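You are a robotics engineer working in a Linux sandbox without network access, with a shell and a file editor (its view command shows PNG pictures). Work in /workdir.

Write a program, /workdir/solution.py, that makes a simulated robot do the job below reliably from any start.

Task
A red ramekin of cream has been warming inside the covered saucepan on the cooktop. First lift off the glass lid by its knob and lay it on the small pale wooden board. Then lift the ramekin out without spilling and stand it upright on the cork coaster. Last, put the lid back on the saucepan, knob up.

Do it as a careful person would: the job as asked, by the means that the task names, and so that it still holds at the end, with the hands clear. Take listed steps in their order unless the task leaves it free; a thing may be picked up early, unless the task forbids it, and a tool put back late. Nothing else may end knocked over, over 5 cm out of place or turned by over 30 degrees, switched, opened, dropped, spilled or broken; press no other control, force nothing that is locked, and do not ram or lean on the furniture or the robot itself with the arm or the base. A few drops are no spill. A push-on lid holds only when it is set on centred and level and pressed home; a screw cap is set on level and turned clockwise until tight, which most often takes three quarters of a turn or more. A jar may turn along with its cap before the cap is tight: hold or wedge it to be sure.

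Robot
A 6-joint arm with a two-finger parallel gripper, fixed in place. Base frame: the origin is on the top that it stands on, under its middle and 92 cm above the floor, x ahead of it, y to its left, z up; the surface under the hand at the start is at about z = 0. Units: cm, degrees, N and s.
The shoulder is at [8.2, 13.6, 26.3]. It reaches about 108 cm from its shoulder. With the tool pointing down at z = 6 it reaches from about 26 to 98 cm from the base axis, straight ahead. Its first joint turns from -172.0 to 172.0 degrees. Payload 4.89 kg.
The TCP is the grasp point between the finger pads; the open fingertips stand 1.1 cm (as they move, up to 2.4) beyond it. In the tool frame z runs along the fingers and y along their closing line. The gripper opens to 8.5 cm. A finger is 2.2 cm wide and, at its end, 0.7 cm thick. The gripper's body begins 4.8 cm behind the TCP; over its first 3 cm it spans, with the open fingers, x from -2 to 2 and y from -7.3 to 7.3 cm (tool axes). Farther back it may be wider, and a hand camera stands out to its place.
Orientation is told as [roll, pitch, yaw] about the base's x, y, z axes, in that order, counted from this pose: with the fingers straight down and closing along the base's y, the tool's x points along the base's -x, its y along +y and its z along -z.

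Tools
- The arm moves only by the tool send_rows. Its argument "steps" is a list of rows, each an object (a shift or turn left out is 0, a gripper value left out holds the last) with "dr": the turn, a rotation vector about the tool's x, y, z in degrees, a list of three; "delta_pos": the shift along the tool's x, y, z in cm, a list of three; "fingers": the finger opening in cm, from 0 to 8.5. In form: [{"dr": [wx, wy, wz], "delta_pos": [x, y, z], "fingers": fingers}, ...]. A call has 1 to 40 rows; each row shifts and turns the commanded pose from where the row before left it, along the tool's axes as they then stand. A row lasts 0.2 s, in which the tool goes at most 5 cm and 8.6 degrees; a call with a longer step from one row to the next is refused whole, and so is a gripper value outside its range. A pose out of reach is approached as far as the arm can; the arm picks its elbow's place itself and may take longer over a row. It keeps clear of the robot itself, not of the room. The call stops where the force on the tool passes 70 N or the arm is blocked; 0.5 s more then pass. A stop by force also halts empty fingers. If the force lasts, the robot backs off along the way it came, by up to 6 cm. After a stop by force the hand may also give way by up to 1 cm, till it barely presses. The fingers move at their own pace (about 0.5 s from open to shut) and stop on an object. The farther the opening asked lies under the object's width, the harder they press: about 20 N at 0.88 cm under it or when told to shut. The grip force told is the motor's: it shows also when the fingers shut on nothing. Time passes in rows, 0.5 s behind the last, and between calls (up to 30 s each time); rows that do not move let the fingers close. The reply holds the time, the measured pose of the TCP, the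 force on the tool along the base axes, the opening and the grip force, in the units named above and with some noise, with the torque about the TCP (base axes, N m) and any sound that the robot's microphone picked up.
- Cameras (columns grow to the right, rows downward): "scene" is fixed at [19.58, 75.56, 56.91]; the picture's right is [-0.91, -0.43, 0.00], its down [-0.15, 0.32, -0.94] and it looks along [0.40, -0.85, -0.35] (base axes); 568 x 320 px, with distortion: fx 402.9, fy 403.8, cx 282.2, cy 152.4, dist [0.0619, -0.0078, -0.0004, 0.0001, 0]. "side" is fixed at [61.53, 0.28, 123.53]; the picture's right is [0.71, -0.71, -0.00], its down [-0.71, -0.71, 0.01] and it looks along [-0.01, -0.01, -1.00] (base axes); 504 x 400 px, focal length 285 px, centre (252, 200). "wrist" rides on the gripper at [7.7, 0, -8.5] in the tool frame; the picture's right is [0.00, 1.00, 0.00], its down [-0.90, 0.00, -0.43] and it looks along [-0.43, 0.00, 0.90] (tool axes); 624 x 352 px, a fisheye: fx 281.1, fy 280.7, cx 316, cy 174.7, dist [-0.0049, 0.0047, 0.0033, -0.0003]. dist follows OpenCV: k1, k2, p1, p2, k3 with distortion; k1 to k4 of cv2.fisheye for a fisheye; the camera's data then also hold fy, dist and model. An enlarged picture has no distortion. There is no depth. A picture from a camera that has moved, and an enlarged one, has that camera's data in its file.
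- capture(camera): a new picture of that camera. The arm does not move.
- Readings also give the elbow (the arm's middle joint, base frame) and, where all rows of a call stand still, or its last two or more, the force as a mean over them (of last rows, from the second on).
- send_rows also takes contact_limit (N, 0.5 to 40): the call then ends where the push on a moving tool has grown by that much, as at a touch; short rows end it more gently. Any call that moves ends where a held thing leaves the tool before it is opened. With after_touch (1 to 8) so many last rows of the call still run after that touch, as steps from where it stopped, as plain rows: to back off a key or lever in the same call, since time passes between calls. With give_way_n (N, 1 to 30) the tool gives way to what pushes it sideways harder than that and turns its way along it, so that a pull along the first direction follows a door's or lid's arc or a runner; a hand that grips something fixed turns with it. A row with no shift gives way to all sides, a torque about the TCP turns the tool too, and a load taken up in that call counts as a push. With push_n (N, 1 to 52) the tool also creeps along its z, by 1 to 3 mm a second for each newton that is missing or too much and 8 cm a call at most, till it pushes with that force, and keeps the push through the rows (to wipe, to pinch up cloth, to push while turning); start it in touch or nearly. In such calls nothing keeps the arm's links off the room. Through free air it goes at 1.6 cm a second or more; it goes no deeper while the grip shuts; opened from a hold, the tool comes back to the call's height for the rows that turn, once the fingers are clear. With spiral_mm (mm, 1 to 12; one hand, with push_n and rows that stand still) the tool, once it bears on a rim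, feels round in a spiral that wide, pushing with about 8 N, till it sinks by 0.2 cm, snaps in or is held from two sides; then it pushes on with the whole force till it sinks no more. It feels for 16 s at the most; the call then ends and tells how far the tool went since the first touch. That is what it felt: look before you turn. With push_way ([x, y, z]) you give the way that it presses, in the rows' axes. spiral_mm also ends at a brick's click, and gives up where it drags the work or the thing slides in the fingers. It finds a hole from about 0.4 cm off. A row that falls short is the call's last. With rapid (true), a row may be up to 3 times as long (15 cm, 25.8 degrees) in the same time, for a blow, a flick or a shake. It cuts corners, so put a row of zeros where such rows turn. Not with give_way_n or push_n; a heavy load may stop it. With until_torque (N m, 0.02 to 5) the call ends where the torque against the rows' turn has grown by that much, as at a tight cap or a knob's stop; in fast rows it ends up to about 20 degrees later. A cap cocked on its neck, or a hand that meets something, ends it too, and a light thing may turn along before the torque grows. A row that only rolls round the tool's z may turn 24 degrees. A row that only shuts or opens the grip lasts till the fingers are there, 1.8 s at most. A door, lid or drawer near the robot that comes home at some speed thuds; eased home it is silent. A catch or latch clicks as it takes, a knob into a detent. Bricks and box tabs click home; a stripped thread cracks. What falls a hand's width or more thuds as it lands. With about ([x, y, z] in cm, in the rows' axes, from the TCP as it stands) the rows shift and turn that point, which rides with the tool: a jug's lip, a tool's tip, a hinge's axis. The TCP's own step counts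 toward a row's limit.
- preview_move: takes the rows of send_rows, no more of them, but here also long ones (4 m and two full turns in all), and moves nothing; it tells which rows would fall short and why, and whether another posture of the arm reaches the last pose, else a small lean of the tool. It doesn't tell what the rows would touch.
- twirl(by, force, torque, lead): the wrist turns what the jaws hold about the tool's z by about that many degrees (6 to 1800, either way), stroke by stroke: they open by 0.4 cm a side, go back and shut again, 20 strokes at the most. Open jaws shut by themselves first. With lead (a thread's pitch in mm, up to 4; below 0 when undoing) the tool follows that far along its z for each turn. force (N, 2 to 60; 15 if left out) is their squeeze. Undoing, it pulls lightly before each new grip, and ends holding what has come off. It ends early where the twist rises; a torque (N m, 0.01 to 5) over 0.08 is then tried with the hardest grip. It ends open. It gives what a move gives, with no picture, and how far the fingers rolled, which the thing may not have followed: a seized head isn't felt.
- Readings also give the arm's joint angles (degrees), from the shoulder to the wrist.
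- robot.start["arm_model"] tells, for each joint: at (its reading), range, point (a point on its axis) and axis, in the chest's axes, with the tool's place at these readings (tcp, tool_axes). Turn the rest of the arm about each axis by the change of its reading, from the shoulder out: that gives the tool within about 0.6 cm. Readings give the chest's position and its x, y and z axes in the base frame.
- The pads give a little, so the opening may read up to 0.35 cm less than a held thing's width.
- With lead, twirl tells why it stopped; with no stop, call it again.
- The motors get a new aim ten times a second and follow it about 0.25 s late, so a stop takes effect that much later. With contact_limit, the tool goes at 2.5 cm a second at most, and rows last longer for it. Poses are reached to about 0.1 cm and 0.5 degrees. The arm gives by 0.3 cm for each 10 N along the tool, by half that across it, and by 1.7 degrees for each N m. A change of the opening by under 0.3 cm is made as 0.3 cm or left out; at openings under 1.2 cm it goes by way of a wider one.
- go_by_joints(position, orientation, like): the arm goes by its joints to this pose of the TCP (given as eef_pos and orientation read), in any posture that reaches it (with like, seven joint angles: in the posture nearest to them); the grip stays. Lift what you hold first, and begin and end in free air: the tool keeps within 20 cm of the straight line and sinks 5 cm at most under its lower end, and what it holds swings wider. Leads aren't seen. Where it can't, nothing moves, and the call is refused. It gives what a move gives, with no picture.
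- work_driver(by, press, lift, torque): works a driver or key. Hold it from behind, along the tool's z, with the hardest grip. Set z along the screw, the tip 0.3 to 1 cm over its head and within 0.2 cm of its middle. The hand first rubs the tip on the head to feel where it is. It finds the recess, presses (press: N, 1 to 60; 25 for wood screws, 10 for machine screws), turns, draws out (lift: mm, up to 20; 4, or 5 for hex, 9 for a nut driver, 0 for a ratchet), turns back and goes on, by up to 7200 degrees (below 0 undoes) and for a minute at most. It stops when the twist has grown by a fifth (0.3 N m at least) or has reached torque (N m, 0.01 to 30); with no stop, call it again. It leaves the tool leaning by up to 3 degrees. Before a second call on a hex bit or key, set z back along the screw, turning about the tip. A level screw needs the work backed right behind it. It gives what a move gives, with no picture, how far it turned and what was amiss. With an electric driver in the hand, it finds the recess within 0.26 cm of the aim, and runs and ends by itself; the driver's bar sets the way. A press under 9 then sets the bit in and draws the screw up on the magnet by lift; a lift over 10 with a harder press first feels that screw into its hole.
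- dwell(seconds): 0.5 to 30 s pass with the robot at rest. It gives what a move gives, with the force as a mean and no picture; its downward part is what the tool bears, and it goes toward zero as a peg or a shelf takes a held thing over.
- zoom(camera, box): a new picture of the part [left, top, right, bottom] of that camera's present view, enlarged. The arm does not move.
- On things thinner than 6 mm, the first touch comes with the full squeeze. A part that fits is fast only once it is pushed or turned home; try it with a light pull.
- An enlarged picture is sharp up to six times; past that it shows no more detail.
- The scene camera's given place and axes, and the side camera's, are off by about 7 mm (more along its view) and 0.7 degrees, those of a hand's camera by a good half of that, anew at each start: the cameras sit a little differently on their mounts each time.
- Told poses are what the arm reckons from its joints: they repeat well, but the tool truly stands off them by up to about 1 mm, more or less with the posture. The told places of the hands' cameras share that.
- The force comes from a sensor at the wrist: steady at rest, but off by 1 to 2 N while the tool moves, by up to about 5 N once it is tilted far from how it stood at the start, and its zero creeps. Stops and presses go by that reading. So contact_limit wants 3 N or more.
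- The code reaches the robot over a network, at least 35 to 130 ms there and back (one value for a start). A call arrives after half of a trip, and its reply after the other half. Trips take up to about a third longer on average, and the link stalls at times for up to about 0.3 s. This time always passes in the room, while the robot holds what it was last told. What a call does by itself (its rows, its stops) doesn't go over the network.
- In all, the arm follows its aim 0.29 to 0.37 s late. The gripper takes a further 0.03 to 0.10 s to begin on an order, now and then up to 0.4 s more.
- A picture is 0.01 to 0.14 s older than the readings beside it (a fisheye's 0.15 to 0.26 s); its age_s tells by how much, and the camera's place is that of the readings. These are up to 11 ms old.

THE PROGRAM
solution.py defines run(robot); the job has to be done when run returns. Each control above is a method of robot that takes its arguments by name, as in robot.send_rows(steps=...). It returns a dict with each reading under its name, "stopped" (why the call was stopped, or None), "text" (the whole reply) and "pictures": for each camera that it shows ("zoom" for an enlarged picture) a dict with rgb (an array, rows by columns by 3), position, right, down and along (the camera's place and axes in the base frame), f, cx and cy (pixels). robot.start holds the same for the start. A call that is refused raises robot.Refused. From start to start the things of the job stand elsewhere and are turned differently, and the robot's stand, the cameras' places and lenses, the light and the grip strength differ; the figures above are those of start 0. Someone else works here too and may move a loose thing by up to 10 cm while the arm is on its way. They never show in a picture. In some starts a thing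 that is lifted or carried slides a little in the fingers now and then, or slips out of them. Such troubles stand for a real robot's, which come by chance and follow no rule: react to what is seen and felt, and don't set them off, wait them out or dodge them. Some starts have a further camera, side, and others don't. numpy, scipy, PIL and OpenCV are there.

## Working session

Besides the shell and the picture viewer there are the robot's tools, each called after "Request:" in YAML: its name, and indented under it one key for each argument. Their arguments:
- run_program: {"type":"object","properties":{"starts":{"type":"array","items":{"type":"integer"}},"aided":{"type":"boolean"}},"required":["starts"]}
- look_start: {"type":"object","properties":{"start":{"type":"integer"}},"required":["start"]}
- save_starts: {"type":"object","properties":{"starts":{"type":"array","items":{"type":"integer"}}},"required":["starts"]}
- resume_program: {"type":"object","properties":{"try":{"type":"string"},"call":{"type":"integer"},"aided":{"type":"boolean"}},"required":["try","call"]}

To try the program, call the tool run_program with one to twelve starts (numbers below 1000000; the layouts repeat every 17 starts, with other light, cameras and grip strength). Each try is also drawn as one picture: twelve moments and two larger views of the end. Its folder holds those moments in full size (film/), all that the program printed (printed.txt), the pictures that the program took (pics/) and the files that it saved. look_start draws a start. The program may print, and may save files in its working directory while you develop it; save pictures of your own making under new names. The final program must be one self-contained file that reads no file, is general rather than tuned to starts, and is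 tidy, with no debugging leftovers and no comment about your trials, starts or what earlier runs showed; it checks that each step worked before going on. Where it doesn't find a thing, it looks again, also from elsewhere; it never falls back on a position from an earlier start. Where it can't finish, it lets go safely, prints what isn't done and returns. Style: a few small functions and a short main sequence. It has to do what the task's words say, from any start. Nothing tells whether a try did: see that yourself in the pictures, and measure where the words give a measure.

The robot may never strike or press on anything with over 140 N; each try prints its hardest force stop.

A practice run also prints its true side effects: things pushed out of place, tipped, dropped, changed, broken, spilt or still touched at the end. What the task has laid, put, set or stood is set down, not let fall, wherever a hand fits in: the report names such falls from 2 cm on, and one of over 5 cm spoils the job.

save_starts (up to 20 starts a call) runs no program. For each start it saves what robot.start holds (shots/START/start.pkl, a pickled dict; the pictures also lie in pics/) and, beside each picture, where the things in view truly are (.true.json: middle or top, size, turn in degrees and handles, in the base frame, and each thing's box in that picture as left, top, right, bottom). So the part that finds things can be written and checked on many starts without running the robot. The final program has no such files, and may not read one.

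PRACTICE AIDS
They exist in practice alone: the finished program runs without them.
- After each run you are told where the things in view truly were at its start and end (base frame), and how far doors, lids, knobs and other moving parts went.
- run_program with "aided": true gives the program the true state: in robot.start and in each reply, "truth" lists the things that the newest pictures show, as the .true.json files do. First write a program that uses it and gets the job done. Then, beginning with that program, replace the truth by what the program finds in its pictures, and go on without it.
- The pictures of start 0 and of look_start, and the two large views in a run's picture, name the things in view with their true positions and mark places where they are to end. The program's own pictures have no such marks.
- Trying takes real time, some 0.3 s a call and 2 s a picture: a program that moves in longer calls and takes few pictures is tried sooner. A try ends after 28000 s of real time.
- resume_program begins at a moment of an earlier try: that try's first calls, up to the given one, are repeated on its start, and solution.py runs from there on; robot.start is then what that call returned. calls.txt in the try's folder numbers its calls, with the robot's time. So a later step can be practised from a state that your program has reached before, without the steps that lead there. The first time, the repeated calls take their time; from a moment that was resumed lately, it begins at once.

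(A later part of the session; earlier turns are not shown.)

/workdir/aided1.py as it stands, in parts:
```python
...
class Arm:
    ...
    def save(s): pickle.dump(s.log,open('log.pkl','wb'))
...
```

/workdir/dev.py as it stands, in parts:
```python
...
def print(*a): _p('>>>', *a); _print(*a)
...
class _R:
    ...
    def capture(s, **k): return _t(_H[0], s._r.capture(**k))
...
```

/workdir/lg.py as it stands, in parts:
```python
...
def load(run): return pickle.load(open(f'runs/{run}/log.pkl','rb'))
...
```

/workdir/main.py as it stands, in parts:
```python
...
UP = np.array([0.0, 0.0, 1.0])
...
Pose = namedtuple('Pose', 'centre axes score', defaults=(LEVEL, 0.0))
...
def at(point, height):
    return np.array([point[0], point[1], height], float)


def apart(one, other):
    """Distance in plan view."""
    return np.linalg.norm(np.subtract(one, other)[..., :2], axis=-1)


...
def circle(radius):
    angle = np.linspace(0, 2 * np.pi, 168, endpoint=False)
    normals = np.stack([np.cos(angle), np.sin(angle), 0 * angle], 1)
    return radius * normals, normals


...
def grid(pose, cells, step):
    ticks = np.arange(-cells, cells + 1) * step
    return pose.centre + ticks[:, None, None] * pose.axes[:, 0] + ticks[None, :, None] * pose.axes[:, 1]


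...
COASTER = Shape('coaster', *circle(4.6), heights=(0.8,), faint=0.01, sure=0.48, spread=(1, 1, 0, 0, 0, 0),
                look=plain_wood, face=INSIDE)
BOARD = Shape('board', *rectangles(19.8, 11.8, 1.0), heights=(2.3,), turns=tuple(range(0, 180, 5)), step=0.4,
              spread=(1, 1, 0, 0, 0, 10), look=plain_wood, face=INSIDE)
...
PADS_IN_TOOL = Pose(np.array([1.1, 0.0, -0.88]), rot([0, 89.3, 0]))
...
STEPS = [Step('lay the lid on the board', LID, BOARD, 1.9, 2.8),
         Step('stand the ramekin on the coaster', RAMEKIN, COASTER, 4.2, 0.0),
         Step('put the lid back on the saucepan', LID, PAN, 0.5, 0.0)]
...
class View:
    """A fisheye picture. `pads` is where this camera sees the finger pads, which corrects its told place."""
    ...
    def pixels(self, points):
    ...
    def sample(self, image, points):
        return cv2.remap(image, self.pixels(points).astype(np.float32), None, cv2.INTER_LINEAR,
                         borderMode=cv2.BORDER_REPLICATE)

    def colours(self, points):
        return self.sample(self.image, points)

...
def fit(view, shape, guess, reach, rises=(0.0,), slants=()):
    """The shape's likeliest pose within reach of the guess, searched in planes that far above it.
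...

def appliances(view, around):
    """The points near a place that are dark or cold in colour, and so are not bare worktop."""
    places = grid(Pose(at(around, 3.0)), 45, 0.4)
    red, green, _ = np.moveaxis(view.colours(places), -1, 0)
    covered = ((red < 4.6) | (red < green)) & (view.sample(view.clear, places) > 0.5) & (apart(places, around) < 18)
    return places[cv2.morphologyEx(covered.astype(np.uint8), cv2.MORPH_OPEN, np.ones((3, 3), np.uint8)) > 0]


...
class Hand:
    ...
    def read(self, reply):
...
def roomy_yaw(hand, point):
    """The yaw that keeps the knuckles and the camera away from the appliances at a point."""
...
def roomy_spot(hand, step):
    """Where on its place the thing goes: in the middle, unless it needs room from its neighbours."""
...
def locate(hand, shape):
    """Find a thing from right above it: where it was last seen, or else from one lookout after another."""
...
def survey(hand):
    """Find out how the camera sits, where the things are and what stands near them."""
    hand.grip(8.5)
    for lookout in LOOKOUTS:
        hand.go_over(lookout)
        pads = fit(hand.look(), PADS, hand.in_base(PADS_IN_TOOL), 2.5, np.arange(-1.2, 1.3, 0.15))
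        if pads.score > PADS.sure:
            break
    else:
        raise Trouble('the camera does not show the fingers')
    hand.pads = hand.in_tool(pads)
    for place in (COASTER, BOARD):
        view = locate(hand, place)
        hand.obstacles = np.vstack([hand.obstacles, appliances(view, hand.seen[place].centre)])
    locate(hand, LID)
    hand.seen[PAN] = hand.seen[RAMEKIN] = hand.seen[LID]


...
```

View /workdir/m1.png

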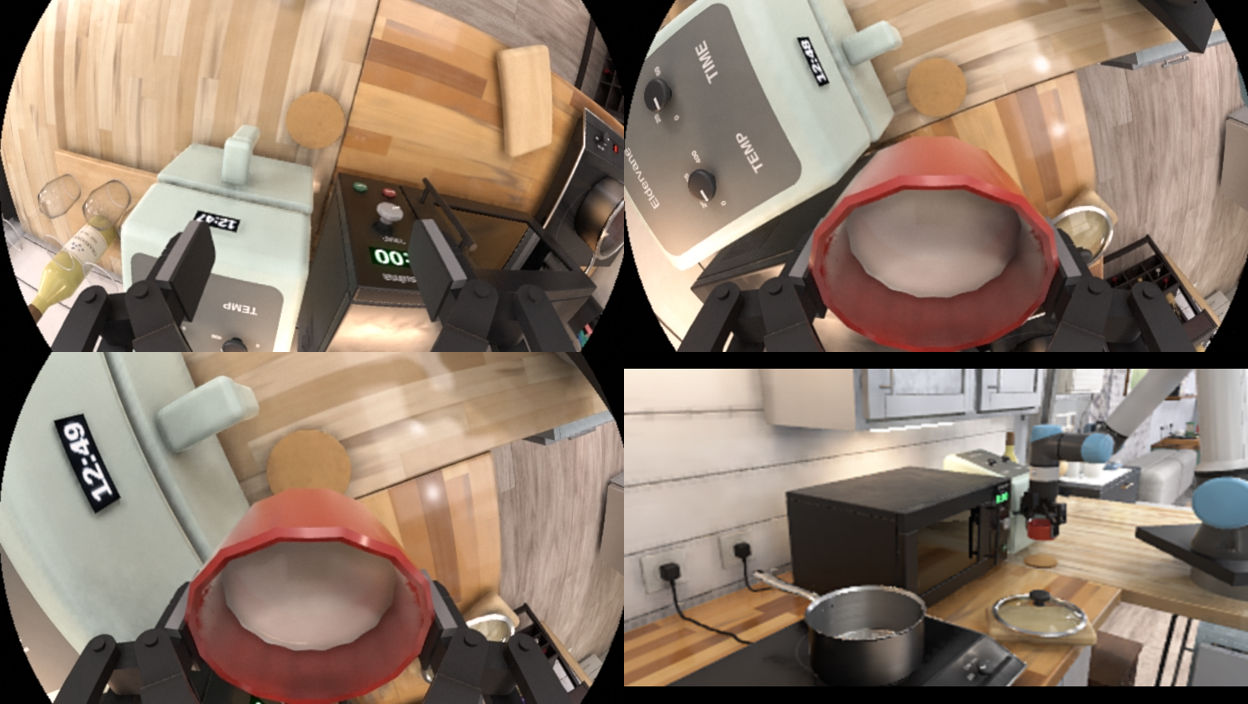

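```bash
cd /workdir && cat > pv.py <<'E'
"""Views rebuilt from a run's saved pictures."""
import json,os,numpy as np
from PIL import Image
import main as M
def views(d):
    out=[]
    for f in sorted(f for f in os.listdir(d+'/pics') if f.endswith('wrist.json'))[1:]:
        j=json.load(open(d+'/pics/'+f)); j['rgb']=np.array(Image.open(d+'/pics/'+f[:-4]+'png').convert('RGB'))
        r,dn,al=[np.array(j[x]) for x in('right','down','along')]
        a=np.radians(25.4); z=-np.sin(a)*dn+np.cos(a)*al; x=-np.cos(a)*dn-np.sin(a)*al
        out.append((j,np.array(j['position'])-7.7*x+8.5*z,np.stack([x,r,z],1)))
    v=M.View(*out[0],M.PADS_IN_TOOL); j,t,A=out[0]
    p=M.fit(v,M.PADS,M.Pose(t+A@M.PADS_IN_TOOL.centre,A@M.PADS_IN_TOOL.axes),2.5,np.arange(-1.2,1.3,0.15))
    pads=M.Pose((p.centre-t)@A,A.T@p.axes)
    return [M.View(*o,pads) for o in out]
def survey_views(d):
    V=views(d); res={}
    for sh in (M.COASTER,M.BOARD):
        for v in V[1:9]:
            p=M.fit(v,sh,M.Pose(M.at(v.tcp,0)),8,sh.heights)
            if p.score>sh.sure and abs(M.apart(p.centre,v.tcp)-3.5)<1.2: res[sh.name]=(v,p); break
    return res
E
cat > t46.py <<'E'
import glob,pickle,numpy as np
from multiprocessing import Pool
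import pv
def job(d):
    try: r=pv.survey_views(d)
    except Exception as e: return None
    return d[5:],{k:(v.lens,v.tcp,v.axes,tuple(v.pads),tuple(p)) for k,(v,p) in r.items()}
D=[d for d in sorted(glob.glob('runs/0*')) if int(d[5:8]) in (7,8,9,10,11,13,21,25,26,27,28,29,30)]
u={}
for d in D: u[d.split('start')[1]]=d
with Pool(2) as P: R=[r for r in P.map(job,list(u.values())) if r and len(r[1])==2]
print(len(R),len(u)); pickle.dump(R,open('t46.pkl','wb'))
E
time python t46.py; cat > t47.py <<'E'
import pickle,numpy as np
from main import *
np.set_printoptions(suppress=True,linewidth=200)
R=pickle.load(open('t46.pkl','rb')); rows=[]
OFF={0:0,1:0,2:0,3:(-3.5,3.5),4:0,5:(-3.5,3.5),6:(7.1,-7.1),10:(7.1,-7.1),15:(0,7.1)}
for n,r in R:
    l=r['coaster']; v=View(l[0],l[1],l[2],Pose(*l[3])); c=Pose(*l[4]).centre
    off=np.zeros(3); off[:2]=OFF.get(int(n.split('start')[1])%17,0)
    cork=np.median(v.colours(grid(Pose(c),5,0.4)).reshape(-1,3),0)
    l=r['board']; vb=View(l[0],l[1],l[2],Pose(*l[3])); board=np.median(vb.colours(grid(Pose(*l[4]),8,0.4)).reshape(-1,3),0)
    u=np.array([1,-1,0])/2**.5; w=np.array([1,1,0])/2**.5
    fry=np.array([49.5,-49.5,0])+off-13*u+np.linspace(-8,8,17)[:,None,None]*w+np.linspace(4,11,8)[None,:,None]*UP
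    f=v.colours(fry).reshape(-1,3); 
    pale=v.colours(grid(Pose(np.array([30,-32,0])+off),8,0.5)).reshape(-1,3)
    d=lambda a:(a[...,0]-a[...,1],a[...,0]-a[...,2])
    rows.append((n,np.r_[d(cork),d(board),np.percentile(d(f),80,axis=1),np.percentile(d(pale),5,axis=1),np.median(pale[:,1])]))
print('cork rg rb | board | fryer p80 | pale p5 | pale green')
rows.sort(key=lambda r:r[1][4])
for n,a in rows[:4]+rows[-9:]: print('%-16s'%n,a.round(2))
A=np.array([a for n,a in rows]); print(len(A))
for name,k in (('raw',None),('cork',0),('board',2)):
    for j,ch in enumerate(('rg','rb')):
        ref=0 if k is None else A[:,k+j]
        print(name,ch,'fryer max %.3f'%(A[:,4+j]-ref).max(),'pale min %.3f'%(A[:,6+j]-ref).min())
E
python t47.py
```

```text
49 57
cork rg rb | board | fryer p80 | pale p5 | pale green
029_start112     [ 0.11  0.42  0.04  0.21 -0.14 -0.11 -0.02  0.09  5.19]
028_start102     [ 0.17  0.54  0.09  0.32 -0.09 -0.01  0.05  0.22  5.37]
030_start999983  [ 0.19  0.54  0.09  0.3  -0.08 -0.02  0.05  0.2   5.37]
030_start612345  [ 0.19  0.55  0.1   0.31 -0.08 -0.02  0.06  0.2   5.3 ]
028_start108     [ 0.24  0.62  0.17  0.41 -0.01  0.09  0.11  0.29  5.22]
028_start110     [ 0.2   0.57  0.11  0.34 -0.01  0.03  0.07  0.23  5.43]
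009_start33      [ 0.26  0.65  0.16  0.41 -0.    0.11  0.13  0.33  5.26]
013_start45      [0.26 0.64 0.18 0.42 0.   0.11 0.14 0.32 5.3 ]
028_start103     [0.26 0.69 0.17 0.46 0.   0.15 0.14 0.36 5.26]
028_start107     [0.28 0.69 0.19 0.46 0.01 0.14 0.15 0.35 5.15]
030_start3517    [0.26 0.63 0.17 0.4  0.01 0.11 0.14 0.31 5.34]
029_start118     [0.28 0.67 0.17 0.42 0.02 0.12 0.15 0.33 5.33]
029_start115     [0.29 0.7  0.22 0.5  0.03 0.18 0.17 0.39 5.31]
49
raw rg fryer max 0.034 pale min -0.017
raw rb fryer max 0.182 pale min 0.092
cork rg fryer max -0.211 pale min -0.138
cork rb fryer max -0.509 pale min -0.350
board rg fryer max -0.118 pale min -0.061
board rb fryer max -0.292 pale min -0.128
real	0m44.626s
user	1m15.391s
sys	0m4.215s
```

```bash
cd /workdir && python - <<'E'
s=open('main.py').read()
def rep(a,b):
    global s
    assert s.count(a)==1,a
    s=s.replace(a,b)
rep('''def appliances(view, around):
    """The points near a place that are dark or cold in colour, and so are not bare worktop."""
    places = grid(Pose(at(around, 3.0)), 45, 0.4)
    red, green, _ = np.moveaxis(view.colours(places), -1, 0)
    covered = ((red < 4.6) | (red < green)) & (view.sample(view.clear, places) > 0.5) & (apart(places, around) < 18)
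    return''','''def appliances(view, around, cork):
    """The points near a place that are dark, or far less red than the cork, and so are not bare worktop."""
    places = grid(Pose(at(around, 3.0)), 45, 0.4)
    red, green, _ = np.moveaxis(view.colours(places), -1, 0)
    covered = (red < 4.6) | (red - green < cork[0] - cork[1] - 0.18)
    covered &= (view.sample(view.clear, places) > 0.5) & (apart(places, around) < 18)
    return''')
rep('''    for place in (COASTER, BOARD):
        view = locate(hand, place)
        hand.obstacles = np.vstack([hand.obstacles, appliances(view, hand.seen[place].centre)])
''','''    views = {place: locate(hand, place) for place in (COASTER, BOARD)}
    cork = np.median(views[COASTER].colours(grid(hand.seen[COASTER], 5, 0.4)), axis=(0, 1))
    hand.obstacles = np.vstack([appliances(view, hand.seen[place].centre, cork) for place, view in views.items()])
''')
open('main.py','w').write(s)
E
cat > t48.py <<'E'
import pickle,numpy as np,collections,cv2,sys
import main as A, main_v6 as B
R=pickle.load(open('t46.pkl','rb')); T=collections.defaultdict(list); tiles={}
class H: pass
for n,r in R:
    row=[]
    for M in (B,A):
        V={k:M.View(l[0],l[1],l[2],M.Pose(*l[3])) for k,l in r.items()}; P={k:M.Pose(*l[4]) for k,l in r.items()}
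        cork=np.median(V['coaster'].colours(M.grid(P['coaster'],5,0.4)),axis=(0,1))
        h=H(); h.seen={M.COASTER:P['coaster'],M.BOARD:P['board']}
        O={k:M.appliances(V[k],P[k].centre,*([cork] if M is A else [])) for k in V}
        h.obstacles=np.vstack(list(O.values()))
        spot=M.roomy_spot(h,M.STEPS[0])
        row.append((round(M.roomy_yaw(h,P['coaster'].centre)),round(M.roomy_yaw(h,spot)),round(float(M.apart(spot,P['board'].centre)),1)))
    s=int(n.split('start')[1]); T[s%17].append((s,row))
    if s in (3517,112,115,102):
        for k in V:
            im=V[k].lens['rgb'].copy()
            for p in V[k].pixels(O[k])[::2]: cv2.circle(im,tuple(p.round().astype(int)),0,(255,0,255),-1)
            tiles[s,k]=im[:270,110:520]
for k in sorted(T): print(k,'old',[r[0] for s,r in T[k]],'\n   new',[r[1] for s,r in T[k]])
cv2.imwrite('m1.png',np.vstack([np.hstack([tiles[s,k] for s in (3517,112,115)]) for k in ('coaster','board')])[...,::-1])
E
python t48.py
```

```text
0 old [(-44, -13, 0.0), (-45, -14, 0.0), (-44, -13, 0.0), (-45, -14, 0.0)] 
   new [(-44, -13, 0.0), (-45, -14, 0.0), (-44, -13, 0.0), (-45, -14, 0.0)]
1 old [(-5, -23, 2.1), (-5, -23, 1.5)] 
   new [(-5, -23, 2.1), (-5, -23, 1.5)]
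2 old [(-35, 0, 0.0), (-35, 0, 0.0), (-35, 0, 0.0), (-35, 0, 0.0), (-35, 0, 0.0)] 
   new [(-35, 0, 0.0), (-35, 0, 0.0), (-35, 0, 0.0), (-35, 0, 0.0), (-35, 0, 0.0)]
3 old [(-29, 6, 0.0), (-29, 6, 0.0), (-29, 6, 0.0)] 
   new [(-29, 6, 0.0), (-29, 6, 0.0), (-29, 6, 0.0)]
4 old [(-12, 3, 0.0)] 
   new [(-12, 3, 0.0)]
5 old [(-11, -26, 2.7), (-12, -31, 2.7), (-11, -32, 2.8), (-11, -31, 2.7)] 
   new [(-11, -26, 2.7), (-12, -31, 2.7), (-11, -32, 2.8), (-11, -31, 2.7)]
6 old [(-63, -3, 0.0), (-68, -3, 0.0), (-68, -3, 0.0), (-62, -3, 0.0)] 
   new [(-63, -3, 0.0), (-63, -3, 0.0), (-63, -3, 0.0), (-62, -3, 0.0)]
7 old [(-22, 9, 0.0), (-22, 10, 0.0)] 
   new [(-22, 9, 0.0), (-22, 10, 0.0)]
8 old [(-27, 1, 0.0)] 
   new [(-27, 1, 0.0)]
9 old [(-30, -3, 0.0), (-30, -3, 0.0)] 
   new [(-30, -3, 0.0), (-30, -3, 0.0)]
10 old [(-42, -4, 0.0), (-17, -4, 0.0), (-47, 21, 0.0)] 
   new [(-47, 16, 0.0), (-52, 16, 0.0), (-47, 11, 0.0)]
11 old [(-26, 3, 0.0), (-26, 3, 0.0), (-26, 3, 0.0)] 
   new [(-26, 3, 0.0), (-26, 3, 0.0), (-26, 3, 0.0)]
12 old [(-8, 3, 0.0), (-8, 2, 0.0), (-8, 2, 0.0)] 
   new [(-8, 3, 0.0), (-8, 2, 0.0), (-8, 2, 0.0)]
13 old [(-39, 2, 0.0)] 
   new [(-39, 2, 0.0)]
14 old [(-41, 1, 0.0), (-41, 1, 0.0), (-41, 1, 0.0)] 
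   new [(-41, 1, 0.0), (-41, 1, 0.0), (-41, 1, 0.0)]
15 old [(-62, 15, 0.0), (-62, 15, 0.0), (23, 15, 0.0), (-62, 15, 0.0), (-56, 15, 0.0)] 
   new [(-62, 15, 0.0), (-62, 15, 0.0), (-62, 15, 0.0), (-62, 15, 0.0), (-61, 15, 0.0)]
16 old [(-22, 9, 0.0), (-22, 10, 0.0), (-17, 9, 0.0)] 
   new [(-22, 9, 0.0), (-22, 10, 0.0), (-17, 9, 0.0)]
```

View /workdir/m1.png

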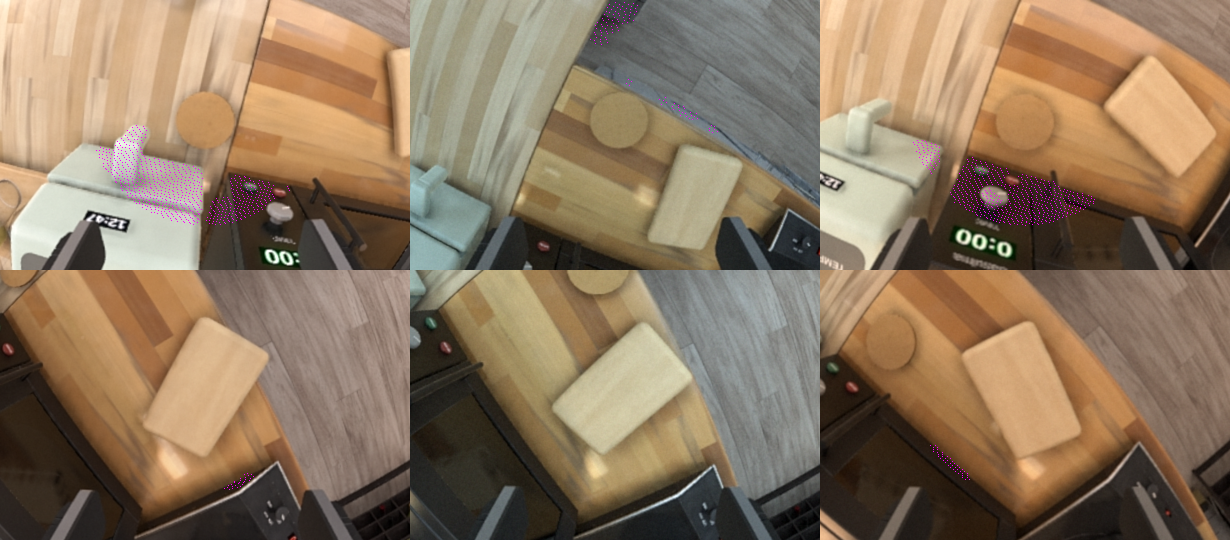

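```bash
cd /workdir && cat > solution.py <<'E'
def run(robot):
    s = robot.start
    print({k: s[k] for k in ('eef_pos','orientation','gripper_width','grasp_force','ft_force','stopped') if k in s})
    robot.capture(camera='wrist')
    r = robot.dwell(seconds=1); print(r['gripper_width'], r['grasp_force'], r['ft_force'])
    robot.capture(camera='wrist')
E
```

```text
(no output)
```

Request:
resume_program:
  try: "030_start470001"
  call: 68

```text
start 470001: the program ran to its end; ended at 118 s after 3 calls; force stops 0; side effects: ramekin is still touched; picture: runs/031_start470001/film.png
truly, at the start (base frame, cm): saucepan lid middle [91.0, 20.8, 17.7], turned -45.0 degrees; wooden trivet middle [61.2, 0.0, 1.5], turned 142.0 degrees; ramekin middle [91.0, 20.8, 8.8], turned -45.0 degrees; cork coaster middle [36.2, -21.2, 0.4], turned 71.0 degrees; saucepan middle [96.9, 14.9, 11.1], turned -45.0 degrees; microwave door middle [70.9, -11.4, 13.7], turned to 0.0 degrees (shut 0.0, open 95.0); microwave time dial middle [53.7, -25.6, 14.0], turned to 0.0 degrees (shut 0.0, open 240.0); microwave stop button middle [56.1, -24.5, 6.0], slid to -0.0 (shut 0.0, open 0.3); microwave start button middle [52.7, -27.9, 6.0], slid to -0.0 (shut 0.0, open 0.3); microwave middle [78.4, -26.1, 13.0], turned -135.0 degrees; air fryer temperature dial middle [51.6, -45.5, 27.9], turned to 0.0 degrees (shut 0.0, open 180.0)
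truly, at the end (base frame, cm): saucepan lid middle [61.2, -0.2, 5.9], turned -62.0 degrees; wooden trivet middle [61.2, 0.0, 1.5], turned 142.0 degrees; ramekin middle [92.8, 24.0, 8.8], turned -36.0 degrees; cork coaster middle [36.2, -21.2, 0.4], turned 71.0 degrees; saucepan middle [96.9, 14.9, 11.1], turned -45.0 degrees; cooktop middle [98.8, 28.5, 3.1], turned -135.0 degrees; right cooktop dial middle [73.7, 25.3, 5.5], turned to 0.0 degrees (shut 0.0, open 150.0); left cooktop dial middle [94.2, 45.8, 5.5], turned to 0.0 degrees (shut 0.0, open 150.0); cooktop cord middle [117.5, -2.6, 1.3]; microwave door middle [70.9, -11.4, 13.7], turned to 0.0 degrees (shut 0.0, open 95.0); silicone spatula middle [135.3, 18.6, 14.9], turned 94.0 degrees
truly, parts that move: microwave door turns from 0 (shut) to 95 (open) degrees: 0 at the start, 0 to 0 on the way, 0 at the end; microwave time dial turns from 0 (shut) to 240 (open) degrees: 0 at the start, 0 to 0 on the way, 0 at the end; microwave stop button slides from 0 (shut) to 3 (open) mm: -0 at the start, -0 to -0 on the way, -0 at the end; microwave start button slides from 0 (shut) to 3 (open) mm: -0 at the start, -0 to -0 on the way, -0 at the end; air fryer temperature dial turns from 0 (shut) to 180 (open) degrees: 0 at the start, 0 to 0 on the way, 0 at the end; air fryer time dial turns from 0 (shut) to 180 (open) degrees: 0 at the start, 0 to 0 on the way, 0 at the end; air fryer basket slides from 0 (shut) to 190 (open) mm: 0 at the start, 0 to 0 on the way, 0 at the end; right cooktop dial turns from 0 (shut) to 150 (open) degrees: 0 at the start, 0 to 0 on the way, 0 at the end
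{'eef_pos': [91.07, 20.87, 13.3], 'orientation': [0.0, -0.3, -35.8], 'gripper_width': 0.0, 'grasp_force': 11.2, 'ft_force': [-1.4, -0.4, 4.9], 'stopped': 'stopped in row 7: the held thing left the tool; the commanded pose is now the measured one'}
0.0 11.4 [-1.0, -0.4, 4.7]
```

```bash
cd /workdir && ls runs/031_start470001/pics | tail -4; python -c "
from PIL import Image
import glob
d='runs/030_start470001/pics/'
ims=[Image.open(d+n+'_wrist.png') for n in ('063','069','082')]+[Image.open(sorted(glob.glob('runs/031_start470001/pics/*wrist.png'))[-1])]
W=Image.new('RGB',(1248,704))
for i,m in enumerate(ims): W.paste(m,((i%2)*624,(i//2)*352))
W.save('m1.png')"
```

```text
089_wrist.json
089_wrist.png
091_wrist.json
091_wrist.png
```

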